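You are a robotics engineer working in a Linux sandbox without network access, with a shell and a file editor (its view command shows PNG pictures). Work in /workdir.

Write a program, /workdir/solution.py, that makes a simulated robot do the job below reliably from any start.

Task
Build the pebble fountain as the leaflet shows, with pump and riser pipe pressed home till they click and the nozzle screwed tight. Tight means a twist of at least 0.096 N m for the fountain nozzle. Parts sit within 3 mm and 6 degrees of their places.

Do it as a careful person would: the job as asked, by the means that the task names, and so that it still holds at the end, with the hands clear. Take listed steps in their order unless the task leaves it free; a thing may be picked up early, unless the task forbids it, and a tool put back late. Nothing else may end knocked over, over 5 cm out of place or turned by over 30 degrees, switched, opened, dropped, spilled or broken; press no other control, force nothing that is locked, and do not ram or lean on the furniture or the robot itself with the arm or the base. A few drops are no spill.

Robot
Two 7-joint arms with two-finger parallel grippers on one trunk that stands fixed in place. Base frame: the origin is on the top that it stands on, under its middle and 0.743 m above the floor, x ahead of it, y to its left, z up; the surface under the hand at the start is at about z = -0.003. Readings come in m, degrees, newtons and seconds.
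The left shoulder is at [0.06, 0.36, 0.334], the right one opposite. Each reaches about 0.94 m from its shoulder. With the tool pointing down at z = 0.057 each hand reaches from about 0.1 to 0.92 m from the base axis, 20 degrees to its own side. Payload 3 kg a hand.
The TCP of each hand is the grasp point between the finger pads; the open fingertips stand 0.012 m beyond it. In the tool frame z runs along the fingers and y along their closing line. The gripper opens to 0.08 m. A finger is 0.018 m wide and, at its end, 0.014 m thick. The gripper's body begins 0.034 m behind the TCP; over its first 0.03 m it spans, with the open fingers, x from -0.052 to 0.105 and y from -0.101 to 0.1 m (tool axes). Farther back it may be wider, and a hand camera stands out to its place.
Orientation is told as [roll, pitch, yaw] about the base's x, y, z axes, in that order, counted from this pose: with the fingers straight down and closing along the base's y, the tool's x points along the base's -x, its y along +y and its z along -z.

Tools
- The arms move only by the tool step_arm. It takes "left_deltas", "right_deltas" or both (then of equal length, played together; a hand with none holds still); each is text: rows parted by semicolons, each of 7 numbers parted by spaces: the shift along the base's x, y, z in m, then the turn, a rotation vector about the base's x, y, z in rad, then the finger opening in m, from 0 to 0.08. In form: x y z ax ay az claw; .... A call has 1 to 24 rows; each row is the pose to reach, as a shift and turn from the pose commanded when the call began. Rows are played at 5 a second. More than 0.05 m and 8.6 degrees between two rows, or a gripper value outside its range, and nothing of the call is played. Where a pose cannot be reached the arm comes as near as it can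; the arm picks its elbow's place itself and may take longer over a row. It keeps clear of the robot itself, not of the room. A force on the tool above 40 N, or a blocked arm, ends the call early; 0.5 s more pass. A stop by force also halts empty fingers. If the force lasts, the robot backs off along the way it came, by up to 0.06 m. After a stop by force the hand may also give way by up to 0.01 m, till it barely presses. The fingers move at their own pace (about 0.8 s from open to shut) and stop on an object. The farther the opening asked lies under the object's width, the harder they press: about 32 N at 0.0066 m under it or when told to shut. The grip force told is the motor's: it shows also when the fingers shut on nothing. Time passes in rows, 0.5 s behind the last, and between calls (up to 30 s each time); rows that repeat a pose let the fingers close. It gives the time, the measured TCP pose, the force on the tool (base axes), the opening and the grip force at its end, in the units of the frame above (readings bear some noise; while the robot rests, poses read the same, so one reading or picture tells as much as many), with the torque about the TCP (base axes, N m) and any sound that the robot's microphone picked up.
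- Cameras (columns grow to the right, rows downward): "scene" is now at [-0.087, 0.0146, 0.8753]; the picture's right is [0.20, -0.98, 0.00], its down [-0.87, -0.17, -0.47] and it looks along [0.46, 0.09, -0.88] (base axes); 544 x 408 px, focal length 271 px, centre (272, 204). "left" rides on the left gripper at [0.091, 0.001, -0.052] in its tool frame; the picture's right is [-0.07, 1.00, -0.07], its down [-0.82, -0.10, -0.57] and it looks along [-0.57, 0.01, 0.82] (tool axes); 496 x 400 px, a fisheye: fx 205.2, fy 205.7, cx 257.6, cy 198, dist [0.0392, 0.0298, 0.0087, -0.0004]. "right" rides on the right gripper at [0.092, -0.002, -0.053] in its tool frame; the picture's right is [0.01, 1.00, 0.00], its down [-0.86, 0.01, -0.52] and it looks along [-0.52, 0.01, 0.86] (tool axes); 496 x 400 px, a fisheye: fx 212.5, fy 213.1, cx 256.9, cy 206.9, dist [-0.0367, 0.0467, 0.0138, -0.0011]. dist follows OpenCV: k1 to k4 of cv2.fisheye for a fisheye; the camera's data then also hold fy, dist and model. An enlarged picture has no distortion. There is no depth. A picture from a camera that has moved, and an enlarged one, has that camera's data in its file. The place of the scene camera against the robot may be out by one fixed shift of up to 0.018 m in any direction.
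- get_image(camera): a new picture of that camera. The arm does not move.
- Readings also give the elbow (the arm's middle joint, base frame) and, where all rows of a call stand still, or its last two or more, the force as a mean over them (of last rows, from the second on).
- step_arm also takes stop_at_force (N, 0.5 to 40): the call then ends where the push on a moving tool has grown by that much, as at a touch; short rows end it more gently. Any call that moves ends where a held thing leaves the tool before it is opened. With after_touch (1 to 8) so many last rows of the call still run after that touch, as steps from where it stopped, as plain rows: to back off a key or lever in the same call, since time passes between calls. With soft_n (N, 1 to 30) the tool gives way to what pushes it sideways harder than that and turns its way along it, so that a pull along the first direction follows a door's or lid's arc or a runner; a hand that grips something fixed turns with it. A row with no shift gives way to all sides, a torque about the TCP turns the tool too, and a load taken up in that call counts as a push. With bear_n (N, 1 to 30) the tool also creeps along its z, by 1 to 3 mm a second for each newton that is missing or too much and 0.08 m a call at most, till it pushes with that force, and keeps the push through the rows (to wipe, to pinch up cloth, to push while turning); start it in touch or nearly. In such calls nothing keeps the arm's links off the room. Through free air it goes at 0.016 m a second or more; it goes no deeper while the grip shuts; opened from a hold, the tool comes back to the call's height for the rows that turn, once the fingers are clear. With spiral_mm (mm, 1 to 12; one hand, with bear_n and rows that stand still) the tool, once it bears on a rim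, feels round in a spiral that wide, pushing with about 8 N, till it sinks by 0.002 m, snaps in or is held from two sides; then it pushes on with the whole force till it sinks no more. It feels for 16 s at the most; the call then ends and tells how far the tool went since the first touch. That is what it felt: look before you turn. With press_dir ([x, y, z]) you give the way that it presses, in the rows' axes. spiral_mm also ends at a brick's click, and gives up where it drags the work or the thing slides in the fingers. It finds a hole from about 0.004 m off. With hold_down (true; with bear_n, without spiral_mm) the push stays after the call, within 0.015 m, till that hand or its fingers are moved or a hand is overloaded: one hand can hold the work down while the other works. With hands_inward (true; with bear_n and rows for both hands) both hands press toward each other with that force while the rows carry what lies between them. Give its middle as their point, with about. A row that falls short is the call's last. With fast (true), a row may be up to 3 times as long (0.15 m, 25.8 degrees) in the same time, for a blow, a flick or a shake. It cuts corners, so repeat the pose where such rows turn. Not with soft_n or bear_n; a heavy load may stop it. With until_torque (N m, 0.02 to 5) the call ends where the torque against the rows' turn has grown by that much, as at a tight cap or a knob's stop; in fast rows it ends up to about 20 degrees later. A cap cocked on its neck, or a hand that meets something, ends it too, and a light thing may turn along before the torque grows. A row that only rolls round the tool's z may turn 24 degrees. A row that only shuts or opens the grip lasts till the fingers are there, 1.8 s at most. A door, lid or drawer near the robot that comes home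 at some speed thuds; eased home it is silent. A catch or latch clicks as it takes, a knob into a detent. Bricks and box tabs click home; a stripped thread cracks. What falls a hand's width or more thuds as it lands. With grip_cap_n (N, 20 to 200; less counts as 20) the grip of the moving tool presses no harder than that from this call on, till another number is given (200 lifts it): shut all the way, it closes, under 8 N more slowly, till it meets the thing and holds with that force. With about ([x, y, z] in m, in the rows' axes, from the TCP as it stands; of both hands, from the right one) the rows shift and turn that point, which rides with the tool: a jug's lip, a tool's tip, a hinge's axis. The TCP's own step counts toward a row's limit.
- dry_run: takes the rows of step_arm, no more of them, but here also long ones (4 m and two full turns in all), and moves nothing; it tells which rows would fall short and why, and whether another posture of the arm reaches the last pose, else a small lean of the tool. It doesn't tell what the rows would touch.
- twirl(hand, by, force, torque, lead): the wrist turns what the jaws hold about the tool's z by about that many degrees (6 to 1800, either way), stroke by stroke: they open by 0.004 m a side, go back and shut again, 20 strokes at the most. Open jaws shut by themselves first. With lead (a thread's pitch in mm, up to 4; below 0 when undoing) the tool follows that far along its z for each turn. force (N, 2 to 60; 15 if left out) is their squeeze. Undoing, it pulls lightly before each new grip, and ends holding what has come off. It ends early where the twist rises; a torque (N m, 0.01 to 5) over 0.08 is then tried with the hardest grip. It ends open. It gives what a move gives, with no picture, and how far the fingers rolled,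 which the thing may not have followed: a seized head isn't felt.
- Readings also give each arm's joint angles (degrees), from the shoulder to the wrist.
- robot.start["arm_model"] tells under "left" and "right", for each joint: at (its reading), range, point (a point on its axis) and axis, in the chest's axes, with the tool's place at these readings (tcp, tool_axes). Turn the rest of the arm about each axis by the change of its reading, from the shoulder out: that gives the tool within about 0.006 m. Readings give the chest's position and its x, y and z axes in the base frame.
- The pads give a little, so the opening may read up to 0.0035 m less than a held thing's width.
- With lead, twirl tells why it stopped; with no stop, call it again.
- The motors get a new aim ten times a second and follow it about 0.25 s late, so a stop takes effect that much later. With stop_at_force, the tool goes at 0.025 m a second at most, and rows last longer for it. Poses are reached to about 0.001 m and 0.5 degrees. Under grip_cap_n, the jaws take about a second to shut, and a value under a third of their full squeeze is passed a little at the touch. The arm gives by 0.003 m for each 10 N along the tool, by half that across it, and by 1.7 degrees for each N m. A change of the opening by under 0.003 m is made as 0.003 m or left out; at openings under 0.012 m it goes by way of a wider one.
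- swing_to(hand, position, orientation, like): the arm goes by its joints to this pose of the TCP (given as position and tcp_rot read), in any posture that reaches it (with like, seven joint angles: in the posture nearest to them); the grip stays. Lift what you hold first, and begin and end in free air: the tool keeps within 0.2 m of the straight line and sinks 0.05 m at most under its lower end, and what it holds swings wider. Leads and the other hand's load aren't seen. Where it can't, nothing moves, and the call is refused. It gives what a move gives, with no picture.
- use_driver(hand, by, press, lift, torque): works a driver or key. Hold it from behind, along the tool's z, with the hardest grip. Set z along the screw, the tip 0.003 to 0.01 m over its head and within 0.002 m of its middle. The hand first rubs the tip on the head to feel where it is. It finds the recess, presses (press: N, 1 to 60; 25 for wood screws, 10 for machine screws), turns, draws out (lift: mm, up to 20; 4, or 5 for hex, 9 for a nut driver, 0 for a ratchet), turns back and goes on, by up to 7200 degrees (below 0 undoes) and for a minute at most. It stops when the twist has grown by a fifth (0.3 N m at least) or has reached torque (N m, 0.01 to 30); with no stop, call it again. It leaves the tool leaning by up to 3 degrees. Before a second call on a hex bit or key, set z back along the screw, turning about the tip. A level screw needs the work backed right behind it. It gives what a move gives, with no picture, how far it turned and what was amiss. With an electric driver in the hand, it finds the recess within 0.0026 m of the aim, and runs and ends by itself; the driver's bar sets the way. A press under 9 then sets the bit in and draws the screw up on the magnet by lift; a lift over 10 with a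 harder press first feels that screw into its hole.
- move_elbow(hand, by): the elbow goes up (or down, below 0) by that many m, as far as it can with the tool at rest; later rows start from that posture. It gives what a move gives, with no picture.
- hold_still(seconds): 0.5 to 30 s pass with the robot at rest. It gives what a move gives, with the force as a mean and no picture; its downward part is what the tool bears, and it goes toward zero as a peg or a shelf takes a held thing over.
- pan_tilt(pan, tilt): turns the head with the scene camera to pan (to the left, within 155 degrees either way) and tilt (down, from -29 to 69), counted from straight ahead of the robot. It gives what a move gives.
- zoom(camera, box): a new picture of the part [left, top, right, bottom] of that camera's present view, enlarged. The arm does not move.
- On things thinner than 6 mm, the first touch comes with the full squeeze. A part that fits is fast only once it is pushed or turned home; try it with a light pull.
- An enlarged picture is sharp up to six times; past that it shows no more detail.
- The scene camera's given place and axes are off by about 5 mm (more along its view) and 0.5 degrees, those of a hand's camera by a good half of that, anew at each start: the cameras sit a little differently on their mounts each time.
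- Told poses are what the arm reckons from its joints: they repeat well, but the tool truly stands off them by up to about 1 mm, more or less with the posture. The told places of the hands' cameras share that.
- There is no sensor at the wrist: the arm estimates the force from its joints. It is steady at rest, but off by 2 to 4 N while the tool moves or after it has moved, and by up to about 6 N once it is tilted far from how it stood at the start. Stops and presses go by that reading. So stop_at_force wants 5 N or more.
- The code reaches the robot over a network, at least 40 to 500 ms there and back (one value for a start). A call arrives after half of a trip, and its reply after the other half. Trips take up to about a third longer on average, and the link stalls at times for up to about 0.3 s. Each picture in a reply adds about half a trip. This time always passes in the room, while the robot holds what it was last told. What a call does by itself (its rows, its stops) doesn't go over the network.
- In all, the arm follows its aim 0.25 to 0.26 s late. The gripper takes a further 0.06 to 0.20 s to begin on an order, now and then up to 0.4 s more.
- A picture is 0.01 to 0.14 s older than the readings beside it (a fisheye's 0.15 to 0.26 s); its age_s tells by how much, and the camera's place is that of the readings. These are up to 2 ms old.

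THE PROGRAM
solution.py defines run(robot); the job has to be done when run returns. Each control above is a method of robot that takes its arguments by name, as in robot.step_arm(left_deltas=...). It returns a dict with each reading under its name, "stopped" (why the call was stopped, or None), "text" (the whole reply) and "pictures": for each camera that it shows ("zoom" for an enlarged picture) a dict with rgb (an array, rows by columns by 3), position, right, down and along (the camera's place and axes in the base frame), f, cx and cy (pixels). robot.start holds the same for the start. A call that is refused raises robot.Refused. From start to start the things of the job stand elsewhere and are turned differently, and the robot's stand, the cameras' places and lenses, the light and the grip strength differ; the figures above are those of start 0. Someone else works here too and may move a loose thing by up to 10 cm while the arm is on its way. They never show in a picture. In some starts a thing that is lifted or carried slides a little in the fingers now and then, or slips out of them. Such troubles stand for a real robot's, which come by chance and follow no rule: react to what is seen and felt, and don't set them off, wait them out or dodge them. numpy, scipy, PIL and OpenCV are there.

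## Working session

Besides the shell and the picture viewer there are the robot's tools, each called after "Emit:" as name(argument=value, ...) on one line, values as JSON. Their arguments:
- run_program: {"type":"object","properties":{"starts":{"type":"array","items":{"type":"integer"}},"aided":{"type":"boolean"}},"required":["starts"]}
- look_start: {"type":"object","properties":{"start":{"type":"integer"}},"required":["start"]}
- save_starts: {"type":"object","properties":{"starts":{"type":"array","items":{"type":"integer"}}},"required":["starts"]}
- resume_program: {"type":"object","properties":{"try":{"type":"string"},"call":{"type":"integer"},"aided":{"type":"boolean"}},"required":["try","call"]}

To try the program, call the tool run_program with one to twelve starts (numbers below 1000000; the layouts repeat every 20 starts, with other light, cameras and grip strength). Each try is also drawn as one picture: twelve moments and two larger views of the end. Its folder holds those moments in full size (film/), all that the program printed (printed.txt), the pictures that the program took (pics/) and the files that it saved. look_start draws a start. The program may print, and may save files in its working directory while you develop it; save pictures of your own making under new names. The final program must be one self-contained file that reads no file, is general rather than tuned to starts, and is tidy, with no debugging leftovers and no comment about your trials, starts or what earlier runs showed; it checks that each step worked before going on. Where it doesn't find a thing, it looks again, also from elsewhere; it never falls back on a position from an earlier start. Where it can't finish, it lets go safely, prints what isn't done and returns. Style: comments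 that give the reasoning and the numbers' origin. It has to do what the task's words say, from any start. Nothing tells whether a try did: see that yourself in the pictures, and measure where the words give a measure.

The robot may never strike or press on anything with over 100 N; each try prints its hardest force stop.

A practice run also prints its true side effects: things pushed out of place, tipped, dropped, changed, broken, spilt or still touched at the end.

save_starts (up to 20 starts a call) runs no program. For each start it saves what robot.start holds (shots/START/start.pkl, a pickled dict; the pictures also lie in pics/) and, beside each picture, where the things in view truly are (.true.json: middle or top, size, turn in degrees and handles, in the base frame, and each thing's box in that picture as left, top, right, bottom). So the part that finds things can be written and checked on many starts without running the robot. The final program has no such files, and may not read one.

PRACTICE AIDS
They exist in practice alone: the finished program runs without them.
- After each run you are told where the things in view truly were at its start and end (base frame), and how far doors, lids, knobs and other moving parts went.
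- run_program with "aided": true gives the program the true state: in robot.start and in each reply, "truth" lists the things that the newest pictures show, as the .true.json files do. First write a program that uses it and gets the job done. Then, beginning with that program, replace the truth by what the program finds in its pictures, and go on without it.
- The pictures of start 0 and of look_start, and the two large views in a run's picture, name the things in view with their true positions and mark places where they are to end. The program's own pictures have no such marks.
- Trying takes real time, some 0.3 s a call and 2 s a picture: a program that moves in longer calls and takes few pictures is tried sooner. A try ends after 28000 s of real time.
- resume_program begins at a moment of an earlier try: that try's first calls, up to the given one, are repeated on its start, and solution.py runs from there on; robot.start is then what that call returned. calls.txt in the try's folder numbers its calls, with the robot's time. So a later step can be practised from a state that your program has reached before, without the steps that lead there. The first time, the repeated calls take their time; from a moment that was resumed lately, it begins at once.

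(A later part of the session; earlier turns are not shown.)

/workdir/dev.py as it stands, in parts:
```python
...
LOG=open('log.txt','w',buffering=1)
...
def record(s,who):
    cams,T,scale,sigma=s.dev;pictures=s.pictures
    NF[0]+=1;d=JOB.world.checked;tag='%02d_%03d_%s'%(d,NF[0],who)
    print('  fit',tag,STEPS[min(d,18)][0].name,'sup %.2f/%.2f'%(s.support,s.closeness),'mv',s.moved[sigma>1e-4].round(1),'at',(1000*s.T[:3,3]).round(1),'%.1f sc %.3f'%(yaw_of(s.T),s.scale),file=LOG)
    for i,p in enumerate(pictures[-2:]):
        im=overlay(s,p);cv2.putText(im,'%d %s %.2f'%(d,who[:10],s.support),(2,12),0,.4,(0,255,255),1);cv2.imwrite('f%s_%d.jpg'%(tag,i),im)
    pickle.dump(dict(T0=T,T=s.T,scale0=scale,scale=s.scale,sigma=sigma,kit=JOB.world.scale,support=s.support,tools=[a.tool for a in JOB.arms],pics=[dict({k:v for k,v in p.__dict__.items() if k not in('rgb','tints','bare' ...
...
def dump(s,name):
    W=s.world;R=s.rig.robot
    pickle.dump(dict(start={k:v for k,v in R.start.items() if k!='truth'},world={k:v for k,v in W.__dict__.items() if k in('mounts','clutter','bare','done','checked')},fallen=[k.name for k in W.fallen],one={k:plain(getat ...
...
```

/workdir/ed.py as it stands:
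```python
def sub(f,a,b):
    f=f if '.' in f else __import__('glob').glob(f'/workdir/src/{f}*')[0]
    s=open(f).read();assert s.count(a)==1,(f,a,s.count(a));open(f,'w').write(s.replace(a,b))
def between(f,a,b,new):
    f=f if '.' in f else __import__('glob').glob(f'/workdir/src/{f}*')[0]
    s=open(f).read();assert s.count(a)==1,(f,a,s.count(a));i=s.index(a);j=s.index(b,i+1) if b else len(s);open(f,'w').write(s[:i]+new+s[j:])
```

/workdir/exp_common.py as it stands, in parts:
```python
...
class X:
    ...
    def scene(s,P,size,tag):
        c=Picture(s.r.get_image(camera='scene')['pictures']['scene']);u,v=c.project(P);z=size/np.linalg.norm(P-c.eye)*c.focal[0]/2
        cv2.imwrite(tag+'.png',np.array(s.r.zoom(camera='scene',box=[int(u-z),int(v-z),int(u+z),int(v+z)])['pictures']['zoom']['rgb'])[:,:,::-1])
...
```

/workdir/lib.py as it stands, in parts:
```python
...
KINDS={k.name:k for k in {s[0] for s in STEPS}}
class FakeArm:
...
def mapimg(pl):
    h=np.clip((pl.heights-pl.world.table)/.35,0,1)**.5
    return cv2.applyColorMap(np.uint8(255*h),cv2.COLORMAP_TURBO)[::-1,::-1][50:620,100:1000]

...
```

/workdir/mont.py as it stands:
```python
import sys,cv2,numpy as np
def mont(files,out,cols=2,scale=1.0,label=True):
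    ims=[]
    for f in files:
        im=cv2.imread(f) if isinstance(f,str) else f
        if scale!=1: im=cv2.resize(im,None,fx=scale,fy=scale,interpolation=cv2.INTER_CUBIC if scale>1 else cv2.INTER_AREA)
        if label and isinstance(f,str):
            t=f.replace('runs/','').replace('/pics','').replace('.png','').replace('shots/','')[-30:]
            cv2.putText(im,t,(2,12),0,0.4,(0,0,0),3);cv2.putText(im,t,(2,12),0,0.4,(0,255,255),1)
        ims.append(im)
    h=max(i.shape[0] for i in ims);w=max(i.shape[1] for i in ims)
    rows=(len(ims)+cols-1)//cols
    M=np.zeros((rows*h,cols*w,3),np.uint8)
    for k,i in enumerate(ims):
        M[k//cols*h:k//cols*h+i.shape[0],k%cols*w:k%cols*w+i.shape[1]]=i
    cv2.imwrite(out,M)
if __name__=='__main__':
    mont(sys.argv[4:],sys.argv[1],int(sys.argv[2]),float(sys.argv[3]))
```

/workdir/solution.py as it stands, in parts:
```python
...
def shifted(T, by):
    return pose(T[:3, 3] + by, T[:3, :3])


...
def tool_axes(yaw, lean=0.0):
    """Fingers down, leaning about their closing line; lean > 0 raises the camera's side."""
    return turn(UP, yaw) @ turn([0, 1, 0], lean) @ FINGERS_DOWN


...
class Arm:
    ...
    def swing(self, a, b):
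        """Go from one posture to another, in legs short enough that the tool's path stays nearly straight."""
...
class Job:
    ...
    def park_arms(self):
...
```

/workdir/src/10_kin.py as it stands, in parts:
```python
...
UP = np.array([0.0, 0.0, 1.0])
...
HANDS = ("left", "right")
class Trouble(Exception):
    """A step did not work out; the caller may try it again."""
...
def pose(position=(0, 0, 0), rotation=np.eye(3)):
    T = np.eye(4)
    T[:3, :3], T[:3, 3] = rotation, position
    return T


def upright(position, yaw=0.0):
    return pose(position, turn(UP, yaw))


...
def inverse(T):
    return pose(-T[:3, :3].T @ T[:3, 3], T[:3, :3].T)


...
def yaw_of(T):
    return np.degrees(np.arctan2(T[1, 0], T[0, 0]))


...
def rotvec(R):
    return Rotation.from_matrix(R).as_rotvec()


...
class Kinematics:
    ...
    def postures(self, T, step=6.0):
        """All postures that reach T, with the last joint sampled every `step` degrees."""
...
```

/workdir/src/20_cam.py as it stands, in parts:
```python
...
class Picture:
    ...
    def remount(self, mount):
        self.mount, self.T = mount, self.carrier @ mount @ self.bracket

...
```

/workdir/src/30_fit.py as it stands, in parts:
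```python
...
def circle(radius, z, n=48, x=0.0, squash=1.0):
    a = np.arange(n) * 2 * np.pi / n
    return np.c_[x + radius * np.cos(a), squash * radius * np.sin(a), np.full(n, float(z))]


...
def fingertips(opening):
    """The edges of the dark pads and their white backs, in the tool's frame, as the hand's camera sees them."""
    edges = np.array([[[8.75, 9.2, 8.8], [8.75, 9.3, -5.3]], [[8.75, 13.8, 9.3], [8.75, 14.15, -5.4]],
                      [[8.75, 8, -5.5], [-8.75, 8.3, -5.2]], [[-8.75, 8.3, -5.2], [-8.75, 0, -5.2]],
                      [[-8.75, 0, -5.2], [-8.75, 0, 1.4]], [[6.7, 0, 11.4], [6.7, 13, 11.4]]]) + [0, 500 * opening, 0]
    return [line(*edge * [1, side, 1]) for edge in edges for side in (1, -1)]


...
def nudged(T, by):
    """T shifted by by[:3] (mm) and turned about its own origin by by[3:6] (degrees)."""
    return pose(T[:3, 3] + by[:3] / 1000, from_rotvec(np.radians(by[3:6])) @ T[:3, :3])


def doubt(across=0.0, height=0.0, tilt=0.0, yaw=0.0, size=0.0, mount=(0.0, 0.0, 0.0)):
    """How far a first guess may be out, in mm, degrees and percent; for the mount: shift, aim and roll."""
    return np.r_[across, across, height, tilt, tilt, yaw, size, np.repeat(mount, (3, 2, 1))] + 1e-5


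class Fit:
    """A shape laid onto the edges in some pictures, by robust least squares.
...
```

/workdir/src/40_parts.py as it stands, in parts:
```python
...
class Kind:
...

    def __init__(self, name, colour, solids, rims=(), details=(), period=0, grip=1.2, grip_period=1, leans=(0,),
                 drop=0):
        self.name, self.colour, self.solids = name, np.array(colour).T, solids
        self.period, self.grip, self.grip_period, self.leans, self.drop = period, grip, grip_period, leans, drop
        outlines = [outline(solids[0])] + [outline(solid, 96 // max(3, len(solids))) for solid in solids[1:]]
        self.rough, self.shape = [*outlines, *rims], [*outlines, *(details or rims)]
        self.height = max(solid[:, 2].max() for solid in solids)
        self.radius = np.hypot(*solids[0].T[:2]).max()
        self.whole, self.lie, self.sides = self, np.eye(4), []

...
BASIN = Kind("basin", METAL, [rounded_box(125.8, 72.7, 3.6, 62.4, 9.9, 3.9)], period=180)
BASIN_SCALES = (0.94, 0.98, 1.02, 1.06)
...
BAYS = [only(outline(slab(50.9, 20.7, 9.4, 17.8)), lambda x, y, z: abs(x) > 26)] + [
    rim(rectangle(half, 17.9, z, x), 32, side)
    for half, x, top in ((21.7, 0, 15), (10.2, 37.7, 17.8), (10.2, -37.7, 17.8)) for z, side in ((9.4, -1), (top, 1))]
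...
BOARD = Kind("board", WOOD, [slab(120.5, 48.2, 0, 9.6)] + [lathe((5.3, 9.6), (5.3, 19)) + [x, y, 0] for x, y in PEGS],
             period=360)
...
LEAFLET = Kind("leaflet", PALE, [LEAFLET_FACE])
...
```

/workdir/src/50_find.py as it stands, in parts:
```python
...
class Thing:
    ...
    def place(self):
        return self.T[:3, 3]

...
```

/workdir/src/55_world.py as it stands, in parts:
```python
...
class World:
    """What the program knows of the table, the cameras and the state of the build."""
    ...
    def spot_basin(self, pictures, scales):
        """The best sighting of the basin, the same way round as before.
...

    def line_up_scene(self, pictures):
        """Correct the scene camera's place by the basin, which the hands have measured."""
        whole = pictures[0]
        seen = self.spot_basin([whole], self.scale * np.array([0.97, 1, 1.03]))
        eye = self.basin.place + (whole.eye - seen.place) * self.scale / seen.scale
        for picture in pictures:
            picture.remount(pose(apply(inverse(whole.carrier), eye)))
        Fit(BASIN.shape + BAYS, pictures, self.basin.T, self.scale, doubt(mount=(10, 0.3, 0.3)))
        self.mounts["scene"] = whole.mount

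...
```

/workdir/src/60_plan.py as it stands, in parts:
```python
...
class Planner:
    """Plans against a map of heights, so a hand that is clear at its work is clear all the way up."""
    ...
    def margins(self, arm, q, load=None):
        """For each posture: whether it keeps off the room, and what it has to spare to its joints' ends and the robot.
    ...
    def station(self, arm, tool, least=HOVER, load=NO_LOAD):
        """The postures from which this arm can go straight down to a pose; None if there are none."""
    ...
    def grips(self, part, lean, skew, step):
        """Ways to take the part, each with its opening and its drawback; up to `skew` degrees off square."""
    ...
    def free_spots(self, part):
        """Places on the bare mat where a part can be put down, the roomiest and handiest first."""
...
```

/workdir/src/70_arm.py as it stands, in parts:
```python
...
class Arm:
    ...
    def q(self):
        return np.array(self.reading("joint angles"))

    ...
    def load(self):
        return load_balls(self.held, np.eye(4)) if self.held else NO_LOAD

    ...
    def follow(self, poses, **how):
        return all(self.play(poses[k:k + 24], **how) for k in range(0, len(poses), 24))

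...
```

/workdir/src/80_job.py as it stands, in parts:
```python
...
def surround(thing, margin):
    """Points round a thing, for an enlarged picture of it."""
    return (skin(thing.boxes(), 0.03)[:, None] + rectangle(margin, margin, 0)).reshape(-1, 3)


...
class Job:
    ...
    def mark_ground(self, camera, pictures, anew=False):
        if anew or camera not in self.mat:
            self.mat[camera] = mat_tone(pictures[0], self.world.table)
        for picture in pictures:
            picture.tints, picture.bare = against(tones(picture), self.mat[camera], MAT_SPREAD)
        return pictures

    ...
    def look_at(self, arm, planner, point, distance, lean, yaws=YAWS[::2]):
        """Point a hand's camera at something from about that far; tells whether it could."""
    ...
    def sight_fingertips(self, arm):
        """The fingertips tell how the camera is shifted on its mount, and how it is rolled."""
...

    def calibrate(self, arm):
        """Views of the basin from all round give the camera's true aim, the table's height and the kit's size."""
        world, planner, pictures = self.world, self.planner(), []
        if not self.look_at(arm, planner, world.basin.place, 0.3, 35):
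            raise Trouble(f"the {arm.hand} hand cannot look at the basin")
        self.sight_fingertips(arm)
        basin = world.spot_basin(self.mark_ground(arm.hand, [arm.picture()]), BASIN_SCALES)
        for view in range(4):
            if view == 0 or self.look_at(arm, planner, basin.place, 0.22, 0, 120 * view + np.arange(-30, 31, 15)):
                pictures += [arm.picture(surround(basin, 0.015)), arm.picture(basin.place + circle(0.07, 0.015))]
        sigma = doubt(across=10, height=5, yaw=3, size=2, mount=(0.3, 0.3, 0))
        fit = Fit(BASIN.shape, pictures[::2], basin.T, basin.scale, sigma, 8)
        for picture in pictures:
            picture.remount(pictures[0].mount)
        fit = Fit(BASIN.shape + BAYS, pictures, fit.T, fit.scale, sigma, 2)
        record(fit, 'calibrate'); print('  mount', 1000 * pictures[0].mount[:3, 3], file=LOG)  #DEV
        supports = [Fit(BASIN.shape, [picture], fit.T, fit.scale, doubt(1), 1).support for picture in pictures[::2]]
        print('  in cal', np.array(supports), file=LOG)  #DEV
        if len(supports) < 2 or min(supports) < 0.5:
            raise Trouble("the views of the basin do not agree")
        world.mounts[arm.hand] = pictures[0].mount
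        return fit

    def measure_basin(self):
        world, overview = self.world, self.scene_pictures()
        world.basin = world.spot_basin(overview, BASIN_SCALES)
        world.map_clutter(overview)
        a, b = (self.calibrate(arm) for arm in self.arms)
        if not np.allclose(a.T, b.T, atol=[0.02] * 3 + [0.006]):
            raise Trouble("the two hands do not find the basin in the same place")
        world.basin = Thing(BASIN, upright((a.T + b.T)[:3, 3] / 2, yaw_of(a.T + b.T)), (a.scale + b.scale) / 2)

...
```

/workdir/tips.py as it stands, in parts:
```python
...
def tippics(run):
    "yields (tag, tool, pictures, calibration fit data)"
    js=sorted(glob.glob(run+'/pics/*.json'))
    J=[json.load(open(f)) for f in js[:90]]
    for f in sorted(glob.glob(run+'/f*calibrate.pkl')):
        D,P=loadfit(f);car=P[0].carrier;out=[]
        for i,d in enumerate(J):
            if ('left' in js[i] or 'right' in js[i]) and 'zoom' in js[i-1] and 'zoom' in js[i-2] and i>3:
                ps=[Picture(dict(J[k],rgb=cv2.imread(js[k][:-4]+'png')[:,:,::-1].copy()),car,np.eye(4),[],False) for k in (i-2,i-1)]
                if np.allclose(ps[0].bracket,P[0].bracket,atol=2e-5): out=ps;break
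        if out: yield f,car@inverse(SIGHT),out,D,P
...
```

```bash
cd /workdir && sed -i 's/atol=2e-5/atol=3e-3/' tips.py && cat > tmp/x.py <<'E'
from tips import *
import os
def tipfit(tool,pictures):
    found, steps = [], np.linspace(-0.009, 0.009, 7)
    for shift in sorted(product(steps, steps, steps[1::2]), key=np.linalg.norm):
        for picture in pictures: picture.remount(pose(shift))
        fit = Fit(fingertips(.0799), pictures, tool, 1, doubt(mount=(3, 0, 0.4)), 2)
        found.append((fit.closeness, pictures[0].mount))
        if fit.closeness>.68: break
    return max(found,key=first)
OUT=[]
for run in sorted(glob.glob('runs/040*')+glob.glob('runs/03[6-9]*')):
  for f,tool,pictures,D,P in tippics(run):
    c,m=tipfit(tool,pictures);V=[]
    for p in P: p.remount(m)
    for a,b in zip(P[::2],P[1::2]):
        g=Fit(BASIN.shape,[a],D['T'],1.0,doubt(10,10,0,3),8)
        g=Fit(BASIN.shape+BAYS,[a,b],g.T,g.scale,doubt(5,5,2,2),2)
        V.append((a.carrier,a.eye,g.T,g.support))
    s=int(run[-2:])%20;t=json.load(open(glob.glob(f'shots/{s}/pics/*scene.true.json')[0]))['things'][0]
    OUT.append((f,c,m,V,D['T'],D['scale'],t['size'][0]/.2516))
pickle.dump(OUT,open('tmp/cal.pkl','wb'));print(len(OUT))
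E
./py tmp/x.py; cat > tmp/y.py <<'E'
from lib import *
R=[]
for f,c,m,V,T0,s0,true in pickle.load(open('tmp/cal.pkl','rb')):
    def misses(x):
        out=[];T=upright(x[:3]/1000,x[3])
        for car,eye,S,_ in V:
            seen=car@nudged(m,np.r_[0,0,0,x[5:7],0])@inverse(car@m)@pose(eye+(S[:3,3]-eye)*x[4],S[:3,:3])
            out.append(np.r_[1000*(seen-T)[:3,3],np.degrees(rotvec(seen[:3,:3]@T[:3,:3].T))/.25])
        return np.ravel(out)
    r=optimize.least_squares(misses,np.r_[1000*T0[:3,3],yaw_of(T0),1,0,0]);x=r.x;e=r.fun.reshape(-1,6)
    R.append([s0-true,x[4]-true])
    print(f[5:8],f[14:16],'%.2f'%c,'sup %.2f'%min(v[3] for v in V),'dT',(x[:3]-1000*T0[:3,3]).round(1),'old %.1f new %.1f'%(100*(s0-true),100*(x[4]-true)),'aim',x[5:].round(1),'max %.1f %.1f'%(abs(e[:,:3]).max(),abs(e[:,3:]).max()/4))
print(np.mean(R,0)*100,np.std(R,0)*100)
E
./py tmp/y.py | sed 's/  */ /g' | tail -42
```

```text
43
036 67 0.74 sup 0.93 dT [ 0. -0. -0.1] old -0.2 new -0.3 aim [ 0.1 -0.1] max 0.3 0.1
036 67 0.75 sup 0.93 dT [ 0.1 -0.3 -1.6] old -0.4 new 0.2 aim [0.1 0.5] max 0.8 0.2
036 68 0.74 sup 0.94 dT [ 0. 0.1 -0.9] old 0.1 new -0.1 aim [ 0.3 -0.1] max 0.3 0.3
036 68 0.73 sup 0.91 dT [ 0.1 -0.2 -1.1] old 0.1 new 0.0 aim [-0.3 0.3] max 0.5 0.2
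037 66 0.76 sup 0.92 dT [ 0.1 0.2 -1.2] old -0.8 new -0.5 aim [-0.1 0.3] max 0.7 0.3
037 66 0.73 sup 0.86 dT [ 0.1 -0.2 -0.8] old -0.3 new -0.0 aim [ 0.1 -0. ] max 0.5 0.2
037 67 0.74 sup 0.93 dT [-0.1 -0.1 -0.6] old -0.5 new -0.4 aim [-0. -0.1] max 0.4 0.1
037 67 0.75 sup 0.93 dT [ 0. -0.1 -0.6] old -0.4 new -0.2 aim [0.1 0.5] max 0.5 0.3
037 68 0.73 sup 0.94 dT [ 0. 0.1 -0.4] old -0.3 new -0.1 aim [ 0.4 -0.1] max 0.3 0.2
037 68 0.73 sup 0.93 dT [ 0.2 -0. -0.4] old -0.1 new -0.0 aim [-0.3 0.3] max 0.3 0.3
037 69 0.79 sup 0.93 dT [ 0.4 0.1 -1.8] old -0.0 new 0.1 aim [ 0.1 -0.1] max 0.6 0.2
037 69 0.79 sup 0.96 dT [ 0.2 -0. -0.9] old -0.1 new 0.1 aim [-0. 0.2] max 0.3 0.1
038 66 0.76 sup 0.90 dT [ 0.2 0.1 -1.5] old -0.9 new -0.4 aim [-0.1 0.2] max 0.7 0.3
038 66 0.73 sup 0.85 dT [ 0.1 -0.1 -0.7] old -0.5 new -0.2 aim [ 0.1 -0.1] max 0.4 0.3
038 67 0.74 sup 0.93 dT [-0.1 -0.1 -0.7] old -0.3 new -0.3 aim [-0.1 -0.1] max 0.4 0.1
038 67 0.75 sup 0.24 dT [1.4 3.1 9.9] old -0.1 new -3.3 aim [0.7 0. ] max 7.4 0.9
038 68 0.74 sup 0.95 dT [ 0. 0. -0.4] old 0.2 new 0.0 aim [ 0.3 -0.1] max 0.3 0.2
038 68 0.73 sup 0.93 dT [ 0.1 -0.1 -0.6] old -0.1 new -0.0 aim [-0.2 0.3] max 0.4 0.2
038 69 0.77 sup 0.93 dT [ 0.7 0.1 -3. ] old -0.5 new -0.2 aim [-0.1 -0.1] max 1.1 0.2
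038 69 0.78 sup 0.95 dT [ 0.1 -0.2 -0.4] old 0.0 new -0.1 aim [-0.1 0.2] max 0.4 0.2
038 70 0.77 sup 0.87 dT [ 0.3 0.1 -0.5] old -0.5 new -0.3 aim [-0. 0.1] max 0.5 0.3
038 70 0.76 sup 0.91 dT [-0.3 0. -1.9] old -0.7 new -0.1 aim [0.2 0.4] max 0.7 0.3
039 66 0.76 sup 0.90 dT [ 0.1 0.2 -1.5] old -1.0 new -0.5 aim [-0.1 0.3] max 0.7 0.3
039 66 0.73 sup 0.87 dT [ 0.1 -0.2 -1.1] old -0.4 new 0.0 aim [ 0.1 -0. ] max 0.7 0.3
039 69 0.77 sup 0.94 dT [ 0.5 -0.1 -2.4] old -0.4 new -0.1 aim [-0. -0.] max 1.0 0.2
039 69 0.78 sup 0.96 dT [ 0.3 -0.1 -1.1] old -0.2 new -0.2 aim [-0.1 0.2] max 0.7 0.2
039 70 0.77 sup 0.89 dT [-0.1 1.1 -1.5] old -0.9 new -0.1 aim [0. 0.1] max 0.5 0.3
039 70 0.78 sup 0.89 dT [-0.2 0.1 -1.6] old -0.7 new -0.3 aim [0.1 0.3] max 0.7 0.3
040 71 0.74 sup 0.88 dT [ 0.1 0.2 -0.8] old -0.5 new -0.3 aim [0.1 0.3] max 0.4 0.2
040 71 0.73 sup 0.90 dT [-0.1 -0.2 -1.4] old -0.3 new -0.1 aim [-0.1 0. ] max 0.5 0.2
040 72 0.76 sup 0.90 dT [ 0.4 -0.1 1.3] old 0.0 new 0.1 aim [ 0.3 -0.1] max 2.1 0.5
040 72 0.76 sup 0.91 dT [-0.1 -0.8 -3.3] old -0.5 new 0.3 aim [ 0.3 -0.1] max 2.1 0.5
040 72 0.78 sup 0.92 dT [ 0.1 0.1 -0.6] old 0.3 new -0.2 aim [-0.1 0.3] max 0.6 0.2
040 73 0.77 sup 0.89 dT [ 0.2 0.2 -1.1] old -0.7 new -0.0 aim [0.1 0.2] max 0.7 0.1
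040 73 0.80 sup 0.94 dT [ 0.1 0. -0.3] old -0.3 new -0.5 aim [0.2 0.3] max 0.4 0.2
040 74 0.75 sup 0.91 dT [-0. 0.3 -1.6] old -0.2 new 0.1 aim [ 0.2 -0. ] max 0.7 0.3
040 74 0.76 sup 0.93 dT [-0.3 0. 1.3] old 0.3 new -0.2 aim [-0.2 0.1] max 0.6 0.4
040 75 0.76 sup 0.90 dT [ 0.4 -0.1 -1.2] old -0.5 new -0.1 aim [-0.1 0.4] max 0.9 0.3
040 75 0.76 sup 0.93 dT [-0.1 -0. -0.3] old -0.3 new -0.4 aim [-0.3 -0.1] max 0.2 0.2
040 76 0.78 sup 0.91 dT [ 0. -0.1 -0.4] old -0.6 new -0.3 aim [-0.1 -0. ] max 0.2 0.2
040 76 0.75 sup 0.92 dT [ 0.1 -0. 0.2] old -0.3 new -0.6 aim [ 0.2 -0.1] max 0.3 0.2
[-0.32 -0.23] [0.31 0.5 ]
```

```bash
cd /workdir && cat > tmp/e.py <<'E'
from ed import *
between('80','    def calibrate(self, arm):','    def measure_basin(self):','''    def calibrate(self, arm):
        """Views of the basin from all round give the camera's true aim, the table's height and the kit's size."""
        world, planner, fits = self.world, self.planner(), []
        if not self.look_at(arm, planner, world.basin.place, 0.3, 35):
            raise Trouble(f"the {arm.hand} hand cannot look at the basin")
        self.sight_fingertips(arm)
        basin = world.spot_basin(self.mark_ground(arm.hand, [arm.picture()]), BASIN_SCALES)
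        for view in range(4):
            if view == 0 or self.look_at(arm, planner, basin.place, 0.22, 0, 120 * view + np.arange(-30, 31, 15)):
                pictures = [arm.picture(surround(basin, 0.015)), arm.picture(basin.place + circle(0.07, 0.015))]
                rough = Fit(BASIN.shape, pictures[:1], basin.T, basin.scale, doubt(10, 10, yaw=3), 8)
                fits.append(Fit(BASIN.shape + BAYS, pictures, rough.T, basin.scale, doubt(5, 5, 2, 2), 2))
                record(fits[-1], 'calibrate')  #DEV
        return world.reconcile(arm.hand, fits)

''')
sub('55','''    def line_up_scene(self, pictures):''','''    def reconcile(self, hand, fits):
        """Set the aim of a hand's camera so that its views of the basin agree; returns the basin as they show it."""
        mount = self.mounts[hand]

        def unpack(x):
            return Thing(BASIN, upright(x[:3] / 1000, x[3]), x[4]), nudged(mount, np.r_[0, 0, 0, x[5:], 0])

        def misses(x):
            """In units of what an arm is out by from one posture to the next: 1 mm and a quarter of a degree."""
            basin, aimed = unpack(x)
            for fit in fits:
                carrier, eye = fit.pictures[0].carrier, fit.pictures[0].eye
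                seen = pose(eye + (fit.T[:3, 3] - eye) * basin.scale / fit.scale, fit.T[:3, :3])
                miss = inverse(basin.T) @ carrier @ aimed @ inverse(carrier @ mount) @ seen
                yield from np.r_[1000 * miss[:3, 3], 4 * np.degrees(rotvec(miss[:3, :3]))]

        guess = np.r_[1000 * fits[0].T[:3, 3], yaw_of(fits[0].T), 1, 0, 0]
        best = optimize.least_squares(lambda x: list(misses(x)), guess)
        print('  in cal', best.x, '%.3f' % best.x[4], 1000 * mount[:3, 3], '%.1f' % abs(best.fun).max(), file=LOG)  #DEV
        if len(fits) < 3 or min(fit.support for fit in fits) < 0.6 or abs(best.fun).max() > 4:
            raise Trouble("the views of the basin do not agree")
        basin, self.mounts[hand] = unpack(best.x)
        return basin

    def line_up_scene(self, pictures):''')
sub('40','grip=1.2','grip=1.6')
E
./py tmp/e.py; cat body.py; ./py body.py '040*7[13]' 2>&1 | tail -20 | cut -c1-220; sed -n '/^class Kinematics/,$p' src/10_kin.py
```

```text
exec(open('lib.py').read())
import re
for lg in sorted(glob.glob('runs/0[3-9]*/log.txt')):
  L=open(lg).read().split('\n')
  for i,l in enumerate(L):
    if l.startswith('!!') and "would meet" in L[i-1]:
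        n=L[i-1].split()[0];f=lg.replace('log.txt',f't{n}.pkl')
        try: D=pickle.load(open(f,'rb'))
        except Exception: continue
        h='left' if "'left" in L[i-1] else 'right';a=FakeArm(D['start'],h);q=D['arms'][h=='right'][2]
        T,u,fo=arm_balls(a.kinematics,q);hb=hand_balls(T,NO_LOAD);out=[]
        for nm,A in (('hand',hb),('upper',u),('fore',fo)):
            for nb,B in (('post',POST_BALLS),('other',a.neighbour),('stand',a.stand),('upper',u[0])):
                if nm=='upper' and nb in('stand','upper'): continue
                AA=A[0][5:] if (nm,nb)==('fore','upper') else A[0]
                d=np.linalg.norm(AA[:,None,:3]-B[None,:,:3],axis=2)-AA[:,None,3]-B[None,:,3];k=np.unravel_index(d.argmin(),d.shape)
                out.append((round(1000*d.min()),nm,int(k[0]),nb,int(k[1]),AA[k[0],:3].round(2).tolist()))
        print(f[5:],h,q,sorted(out)[:2])
039_start69/t460.pkl right [116.2 -43.4 -67.1 169.9 123.3   7.7 -35.3] [(3, 'fore', 2, 'upper', 0, [0.15, -0.25, 0.41]), (76, 'fore', 7, 'stand', 5, [0.15, -0.25, 0.41])]
039_start69/t709.pkl left [  38.1   56.8   35.2  101.   -55.6   19.3 -168.5] [(26, 'hand', 4, 'other', 2, [0.17, -0.27, 0.09]), (83, 'fore', 14, 'other', 7, [0.25, -0.23, 0.23])]
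039_start70/t167.pkl right [  35.    34.8   41.1  131.3  -50.7   20.2 -172.8] [(34, 'hand', 10, 'other', 3, [0.1, 0.24, 0.14]), (57, 'fore', 6, 'post', 8, [0.11, 0.03, 0.25])]
040_start71/t716.pkl right [ 36.6  42.9  54.  114.3 121.9  -2.7   2.3] [(23, 'hand', 10, 'other', 4, [0.08, 0.25, 0.22]), (25, 'fore', 6, 'other', 6, [0.18, 0.2, 0.33])]
040_start71/t757.pkl right [  36.4   48.9   46.1  119.  -151.3   22.9  -63. ] [(18, 'hand', 10, 'other', 3, [0.08, 0.25, 0.16]), (39, 'fore', 5, 'other', 6, [0.12, 0.17, 0.27])]
040_start71/t799.pkl right [  25.6   58.8   55.5  121.3 -146.7   29.2  -79. ] [(18, 'hand', 10, 'other', 3, [0.08, 0.25, 0.16]), (44, 'fore', 14, 'post', 7, [0.08, 0.08, 0.21])]
040_start71/t866.pkl right [ 47.8  32.4  35.2 127.  -25.4  11.4 -19.1] [(23, 'fore', 14, 'other', 6, [0.12, 0.17, 0.31]), (27, 'hand', 8, 'other', 3, [0.08, 0.25, 0.18])]
040_start73/t692.pkl right [ 44.5  27.7  39.4 127.1  76.5  22.   42. ] [(38, 'fore', 6, 'other', 6, [0.13, 0.16, 0.35]), (44, 'hand', 10, 'other', 6, [0.08, 0.22, 0.23])]
class Kinematics:
    """One arm's model, from robot.start["arm_model"]. Joint angles are in degrees."""

    def __init__(self, start, hand):
        model = start["arm_model"][hand]
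        chest = np.array(start["chest position"])
        self.at = np.array(model["at"])
        self.low, self.high = np.array(model["range"]).T
        self.points = np.array(model["point"]) + chest
        self.axes = unit(model["axis"])
        axes = Rotation.from_matrix(np.array(model["tool_axes"]).T).as_matrix()
        self.tool = pose(np.array(model["tcp"]) + chest, axes)
        self.shoulder = self.points[1]

    def forward(self, q):
        """Tool poses, joint points and joint axes for postures q (n by 7)."""
        q = np.atleast_2d(q)
        R, p = np.tile(np.eye(3), (len(q), 1, 1)), np.zeros((len(q), 3))
        points, axes = [], []
        for point, axis, angle in zip(self.points, self.axes, (q - self.at).T):
            points.append(R @ point + p)
            axes.append(R @ axis)
            R = R @ turn(axis, angle)
            p = points[-1] - R @ point
        T = np.tile(np.eye(4), (len(q), 1, 1))
        T[:, :3, :3], T[:, :3, 3] = R, p
        return T @ self.tool, np.stack(points, 1), np.stack(axes, 1)

    def jacobian(self, q):
        T, points, axes = self.forward(q)
        linear = np.cross(axes, T[:, None, :3, 3] - points)
        return T, transposed(np.concatenate([linear, axes], 2))

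    def postures(self, T, step=6.0):
        """All postures that reach T, with the last joint sampled every `step` degrees."""
        a, shoulder, elbow, wrist = self.axes, self.shoulder, self.points[3], self.points[5]
        t7 = np.arange(self.low[6] + 3, self.high[6] - 3, step) - self.at[6]
        G = T @ inverse(self.tool)
        R = G[:3, :3] @ turn(a[6], -t7)
        reach = apply(G, self.points[6]) + R @ (wrist - self.points[6]) - shoulder
        # The distance from shoulder to wrist sets the elbow; it keeps the side it bends to.
        upper, fore = shoulder - elbow, wrist - elbow
        cos = (upper @ upper + fore @ fore - np.sum(reach**2, 1))
        cos /= 2 * np.linalg.norm(upper) * np.linalg.norm(fore)
        bend = angle_about(a[3], upper, fore)
        t4 = np.sign(bend) * np.degrees(np.arccos(np.where(abs(cos) <= 1, cos, np.nan))) - bend
        R4 = turn(a[3], t4)
        found = []
        for wrist_branch in (1, -1):
            t5, t6 = two_angles(a[4], a[5], rotate(transposed(R), -reach),
                                transposed(R4) @ upper - fore, wrist_branch)
            R3 = R @ transposed(R4 @ turn(a[4], t5) @ turn(a[5], t6))
            for shoulder_branch in (1, -1):
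                t1, t2 = two_angles(a[0], a[1], a[2], R3 @ a[2], shoulder_branch)
                rest = transposed(turn(a[0], t1) @ turn(a[1], t2)) @ R3
                t3 = angle_about(a[2], a[3], rest @ a[3])
                found.append(np.stack([t1, t2, t3, t4, t5, t6, t7], 1))
        middle = (self.low + self.high) / 2
        q = np.concatenate(found)
        q = middle + wrap(q[np.isfinite(q).all(1)] + self.at - middle)
        return q[self.slack(q) > 1]

    def slack(self, q):
        """Degrees left to the nearest joint end."""
        return np.minimum(q - self.low, self.high - q).min(-1)

    def strain(self, q, easy):
        """About 1 for easy postures; it grows near joint ends and where the tool loses a freedom."""
        weakest = np.linalg.svd(self.jacobian(q)[1], compute_uv=False)[:, -1]
        return np.sum(((q - easy) / 120) ** 2, 1) + 12 / self.slack(q) + 0.06 / weakest

    def follow(self, q, by):
        """The postures after a straight shift of the tool with least joint motion; NaN if out of reach."""
        q = np.atleast_2d(q).copy()
        begin = self.forward(q)[0]
        steps = int(np.linalg.norm(by) / 0.02) + 1
        for k in range(1, steps + 3):
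            T, J = self.jacobian(q)
            E = begin[:, :3, :3] @ transposed(T[:, :3, :3])
            twist = (E - transposed(E))[:, [2, 0, 1], [1, 2, 0]] / 2
            error = np.c_[begin[:, :3, 3] + np.multiply(by, min(k / steps, 1)) - T[:, :3, 3], twist]
            pull = np.linalg.solve(J @ transposed(J) + 1e-5 * np.eye(6), error[..., None])
            q += np.degrees((transposed(J) @ pull)[..., 0])
        q[np.linalg.norm(error, axis=1) > 0.002] = np.nan
        return q
```

```bash
cd /workdir && cat >> lib.py <<'E'

KINDS.update({k.name:k for k in (BASIN,BOARD,LEAFLET)});KINDS.update({k.name+str(i):v for k in list(KINDS.values()) for i,v in enumerate(k.sides)})
def unplain(d): return d and Thing(KINDS[d[0]],*d[1:])
def loadstate(pat):
    "pat like 040*71/t716"
    D=pickle.load(open(glob.glob(f'runs/{pat}.pkl')[0],'rb'));W=World();W.__dict__.update(D['world'])
    for k,v in D['one'].items(): setattr(W,k,unplain(v))
    for k,v in D['many'].items(): setattr(W,k,[unplain(x) for x in v])
    A=[FakeArm(D['start'],h) for h in HANDS]
    for a,d in zip(A,D['arms']): a.tool,a.opening,a.q,a.held=*d[:3],unplain(d[3])
    return W,A
E
cat > opts.py <<'E'
from lib import *
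W,A=loadstate(sys.argv[1]);x,y=map(float,sys.argv[2:4])
part=min(W.loose,key=lambda t:np.hypot(t.place[0]-x,t.place[1]-y));print(part.kind.name,part.place)
pl=Planner(W,A,part)
for lean in (0,10,-10,20,-20,30,-30,45,-45,55):
    G=list(pl.grips(part,lean,0,10));print('lean',lean,'grips',len(G),end=' ')
    for a in A:
        S=[s for s in (pl.station(a,g[0]) for g in G) if s]
        if S:
            s=min(S,key=lambda s:s.strain);q=a.kinematics.follow(s.postures[0],-s.rise*UP);sp=pl.margins(a,q)[1][0]
            print('|',a.hand,len(S),'strain %.1f yaw %.0f'%(s.strain,yaw_of(s.tool)),'spare %.0f@%d'%(1000*sp.min(),sp.argmin()),q[0].round(),end=' ')
    print()
cv2.imwrite('tmp/a.png',mapimg(pl))
E
./py opts.py '040*71/t757' .076 .24;./py opts.py '040*73/t692' .09 .22; ls runs/040_start71/pics | grep scene.png | tail -1
```

```text
ring [ 0.08  0.24 -0.01]
lean 0 grips 36 
lean 10 grips 36 
lean -10 grips 36 
lean 20 grips 36 
lean -20 grips 36 | left 3 strain 14.2 yaw -60 spare -21@5 [  79.   30.  -19.  161. -138.  -15.  -42.] | right 3 strain 10.6 yaw -70 spare -20@4 [ 73.  41.  14. 124.   5.  -2. -32.] 
lean 30 grips 36 
lean -30 grips 36 | right 5 strain 8.5 yaw -70 spare -12@4 [  30.   63.   48.  114. -108.   17.   46.] 
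lean 45 grips 36 | right 6 strain 11.4 yaw 80 spare -20@4 [  42.   52.   42.  119. -149.   33.  -56.] 
lean -45 grips 0 
lean 55 grips 0 
ring [ 0.04  0.23 -0.  ]
lean 0 grips 36 
lean 10 grips 36 
lean -10 grips 36 
lean 20 grips 36 
lean -20 grips 36 | left 2 strain 13.3 yaw -60 spare -18@5 [  83.   29.  -12.  159. -139.  -15.  -30.] | right 5 strain 10.2 yaw -60 spare -18@4 [ 55.  46.  27. 121. -59.   5.  10.] 
lean 30 grips 36 
lean -30 grips 36 | right 6 strain 6.8 yaw -80 spare -6@4 [  32.   61.   50.  118. -119.   24.   70.] 
lean 45 grips 36 | left 2 strain 15.1 yaw 100 spare -13@3 [ 21.  33.  48. 166. -39.  48.  36.] | right 5 strain 6.8 yaw 110 spare -5@4 [  17.   81.   59.  118. -145.   23. -116.] 
lean -45 grips 0 
lean 55 grips 0 
863_scene.png
```

```bash
cd /workdir && grep -rh -i "another posture\|small lean\|no posture" runs/*/printed.txt | cut -c1-400 | head -5; cat exp.sh; cat > e5.py <<'E'

import json,time,pickle
def run(robot):
    job=Job(robot);job.park_arms();L,R=job.arms
    R.swing(R.q,np.array([20.,20,20,120,-20,50,0]))
    for y in (.2,.24,.27):
      for yaw,lean in ((80,45),(-70,-30)):
        T=pose([.076,y,.016],tool_axes(yaw,lean));s=R.tool
        rows=[[*(P-s)[:3,3],*rotvec(P[:3,:3]@s[:3,:3].T),.03] for P in (shifted(T,np.array([.05,-.04,0])),shifted(T,np.array([0,-.02,0])),T)]
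        t=time.time();r=robot.dry_run(right_deltas="; ".join(" ".join(f"{v:.5f}" for v in row) for row in rows))
        print(y,yaw,lean,'%.1f'%(time.time()-t),r['text'][:420])
E
(cat src/*.py | grep -v '#DEV'; cat e5.py) > solution.py
```

```text
0.23308491706848145 left hand would fall short: row 1 (row 1: joint 4 at its end (1 is at the shoulder); short by 0.123 m and 0.0 degrees; another posture of the arm reaches the last pose) dict_keys(['stopped', 'text', 'left hand would fall short', 'truth', 'pictures'])
#!/bin/sh
cat src/10_kin.py src/20_cam.py src/30_fit.py exp_common.py "$1" > solution.py
```

Emit:
run_program(starts=[71])

```text
start 71: the program ran to its end; ended at 14 s after 13 calls; force stops 0; side effects: none; picture: runs/041_start71/film.png
truly, at the start (base frame, m): fountain basin middle [0.314, 0.058, 0.024], turned -92.0 degrees; filter cartridge middle [0.45, -0.109, 0.009], turned 92.0 degrees; filter cartridge middle [0.187, -0.029, 0.009], turned -93.0 degrees; fountain deck middle [0.281, 0.336, 0.002], turned -89.0 degrees; candle cup middle [0.172, -0.26, -0.001], turned 153.0 degrees; tea light middle [0.461, 0.192, 0.0], turned -29.0 degrees; candle cup middle [0.474, -0.259, -0.001], turned 142.0 degrees; tea light middle [0.442, -0.339, 0.0], turned 160.0 degrees; grey pebble middle [0.328, -0.257, 0.001], turned -84.0 degrees; spacer ring middle [0.571, 0.408, -0.002], turned -141.0 degrees; red pebble middle [0.199, -0.145, 0.001], turned -92.0 degrees; spacer ring middle [0.517, 0.153, -0.002], turned -147.0 degrees; white pebble middle [0.362, -0.161, 0.001], turned -92.0 degrees; spacer ring middle [0.076, 0.241, -0.002], turned 141.0 degrees; black pebble middle [0.226, -0.428, 0.001], turned 147.0 degrees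; spacer ring middle [0.638, 0.145, -0.002], turned -122.0 degrees
truly, at the end (base frame, m): fountain basin middle [0.314, 0.058, 0.024], turned -92.0 degrees; filter cartridge middle [0.45, -0.109, 0.009], turned 92.0 degrees; filter cartridge middle [0.187, -0.029, 0.009], turned -93.0 degrees; fountain deck middle [0.281, 0.336, 0.002], turned -89.0 degrees; candle cup middle [0.172, -0.26, -0.001], turned 153.0 degrees; tea light middle [0.461, 0.192, 0.0], turned -29.0 degrees; candle cup middle [0.474, -0.259, -0.001], turned 142.0 degrees; tea light middle [0.442, -0.339, 0.0], turned 160.0 degrees; grey pebble middle [0.328, -0.257, 0.001], turned -84.0 degrees; spacer ring middle [0.571, 0.408, -0.002], turned -141.0 degrees; red pebble middle [0.199, -0.145, 0.001], turned -92.0 degrees; spacer ring middle [0.517, 0.153, -0.002], turned -147.0 degrees; white pebble middle [0.362, -0.161, 0.001], turned -92.0 degrees; spacer ring middle [0.076, 0.241, -0.002], turned 141.0 degrees; black pebble middle [0.226, -0.428, 0.001], turned 147.0 degrees; spacer ring middle [0.638, 0.145, -0.002], turned -122.0 degrees
0.2 80 45 0.2 right hand would fall short: row 1, 2, 3 (row 1: the arm would meet the robot's body; short by 0.037 m and 4.0 degrees; no clear posture reaches the last pose from here)
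0.2 -70 -30 0.3 right hand would fall short: row 1, 2, 3 (row 1: the arm would meet the robot's body; short by 0.077 m and 22.0 degrees; no clear posture reaches the last pose from here)
0.24 80 45 0.2 right hand would fall short: row 1, 2, 3 (row 1: the arm would meet the robot's body; short by 0.069 m and 6.0 degrees; no clear posture reaches the last pose from here)
0.24 -70 -30 0.2 right hand would fall short: row 1, 2, 3 (row 1: the arm would meet the other arm; short by 0.117 m and 32.0 degrees; no clear posture reaches the last pose from here)
0.27 80 45 0.2 right hand would fall short: row 1, 2, 3 (row 1: the arm would meet the robot's body; short by 0.106 m and 10.0 degrees; no clear posture reaches the last pose from here)
0.27 -70 -30 0.2 right hand would fall short: row 1, 2, 3 (row 1: the arm would meet the other arm; short by 0.138 m and 36.0 degrees; no clear posture reaches the last pose from here)
```

```bash
cd /workdir && sed -n '/^497 /,/^504 /p' runs/040_start71/log.txt | sed 's/  */ /g' | cut -c1-200; grep -n "^ *50[0-4] " runs/040_start71/calls.txt | cut -c1-300; grep "red pebble sup" runs/040_start71/log.txt | cut -c1-140 | head -5; cat > tmp/x.py <<'E'
from lib import *
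W,A=loadstate('040*71/t497');pl=Planner(W,A)
print([(l.place,yaw_of(l.T),l.scale) for l in W.leaflets],list(islice(pl.free_spots(A[0].held),3)),A[0].q,A[0].held.T)
im=mapimg(pl)
for x,y in ((.603,.352),(.616,.161)): cv2.circle(im,(int((1.1-y)/.002)-100,int((1.1-x)/.002)-50),4,(255,255,255),-1)
f=[f for f in sorted(glob.glob('runs/040_start71/pics/*scene.png')) if int(f.split('/')[-1][:3])>500][0]
mont([cv2.resize(im,None,fx=.8,fy=.8),cv2.resize(cv2.imread(f),None,fx=1.2,fy=1.2)],'tmp/a.png',2)
E
./py tmp/x.py
```

```text
497 894 move<rise<take l [ 199.6 -143.8 46.7] F [2.7, -3.0, -2.2] w 0.0497 
!! there is no way to put the red pebble down
498 895 withdraw<travel<visit l [ 199.2 -142.8 78.7] F [-0.4, 0.2, -1.5] w 0.0497 
499 897 swing_to<travel<visit<lay_down<free_hands l [ 199.5 -143.2 179.3] F [1.5, -0.2, -2.5] w 0.0497 
500 900 swing_to<travel<visit<lay_down<free_hands l [509.7 164.7 376.3] F [0.4, -0.6, -3.5] w 0.0497 
501 902 swing_to<travel<visit<lay_down<free_hands l [398.6 530.2 538.6] F [0.6, -0.6, -4.4] w 0.0497 
502 904 swing_to<travel<visit<lay_down<free_hands l [603.3 352.2 354.8] F [1.5, -1.7, -4.6] w 0.0497 
503 906 swing_to<travel<visit<lay_down<free_hands l [616.1 160.9 189.1] F [11.3, -25.3, -13.9] w 0.0068 STOP stopped (left hand): the held thing left the tool; the commanded pose {'heard': 'thud'}
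504 908 withdraw<travel<visit l [602.3 149.4 244.7] F [1.6, -0.2, -0.2] w 0.0 
500:500 899.5 s swing_to
501:501 901.5 s swing_to
502:502 904.2 s swing_to
503:503 905.7 s swing_to
504:504 908.5 s step_arm
  fit 07_053_examine0 red pebble sup 0.89/0.57 mv [ 0.  -0.   0.7  1.3] at [ 199.1 -143.5   -6.1] -91.6 sc 1.010
  fit 07_054_take red pebble sup 0.51/0.32 mv [-0.4 -0.2  0.2 -1.1  0. ] at [ 198.3 -141.    -6.6] -81.7 sc 1.010
  fit 07_055_examine0 red pebble sup 1.00/0.49 mv [ 0.5  0.4 -0.3  0.4] at [632.7 235.   -7.2] -31.5 sc 1.010
  fit 07_056_take red pebble sup 0.85/0.52 mv [ 0.2  0.2 -0.4  0.3 -0.1] at [632.  234.6  -7.3] -31.2 sc 1.008
  fit 07_057_hold red pebble sup 0.93/0.72 mv [ 0.3  0.   4.   0.7  0.2 -0.2] at [314.1  58.7 256.8] -67.3 sc 1.008
[(array([ 0.54, -0.23, -0.01]), np.float64(-0.7899364891565935), np.float64(0.9298076293177974)), (array([ 0.61,  0.78, -0.01]), np.float64(-1.899757266612082), np.float64(0.928613446568896))] [array([ 0.63,  0.28, -0.01]), array([ 0.57,  0.06, -0.01]), array([ 0.59,  0.25, -0.01])] [ 60.   27.4  12.6 131.4 -15.1  22.1   9. ] [[-1.   -0.09 -0.01  0.  ]
 [-0.09  1.   -0.   -0.  ]
 [ 0.01 -0.   -1.    0.01]
 [ 0.    0.    0.    1.  ]]Traceback (most recent call last):
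  File "/workdir/tmp/x.py", line 5, in <module>
    for x,y in ((.603,.352),(.616,.161)): cv2.circle(im,(int((1.1-y)/.002)-100,int((1.1-x)/.002)-50),4,(255,255,255),-1)
                                          ~~~~~~~~~~^^^^^^^^^^^^^^^^^^^^^^^^^^^^^^^^^^^^^^^^^^^^^^^^^^^^^^^^^^^^^^^^^^^^
cv2.error: OpenCV(4.12.0) :-1: error: (-5:Bad argument) in function 'circle'
> Overload resolution failed:
>  - Layout of the output array img is incompatible with cv::Mat
>  - Expected Ptr<cv::UMat> for argument 'img'
```

View /workdir/tmp/a.png

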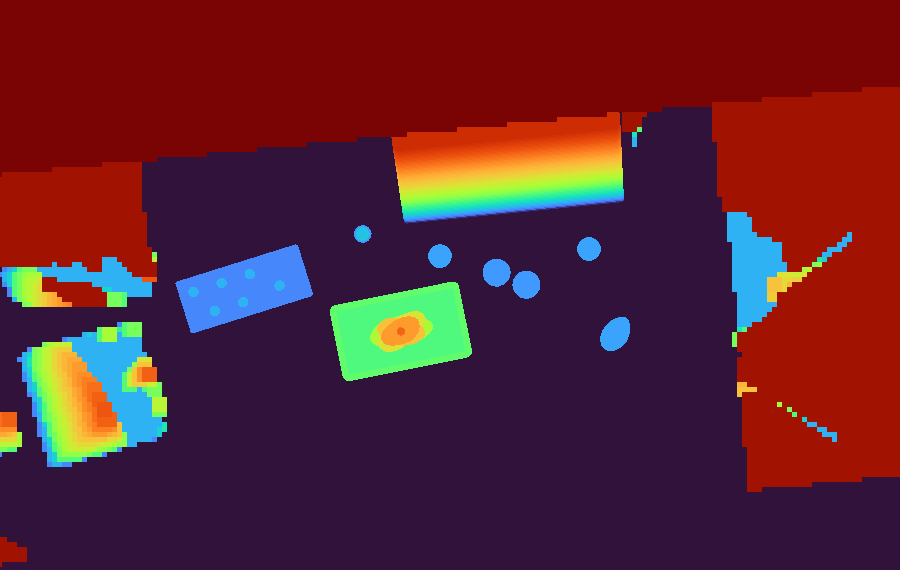

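```bash
cd /workdir && sed -i 's/^im=mapimg(pl)/im=mapimg(pl).copy()/' tmp/x.py && ./py tmp/x.py >/dev/null
```

```text
(no output)
```

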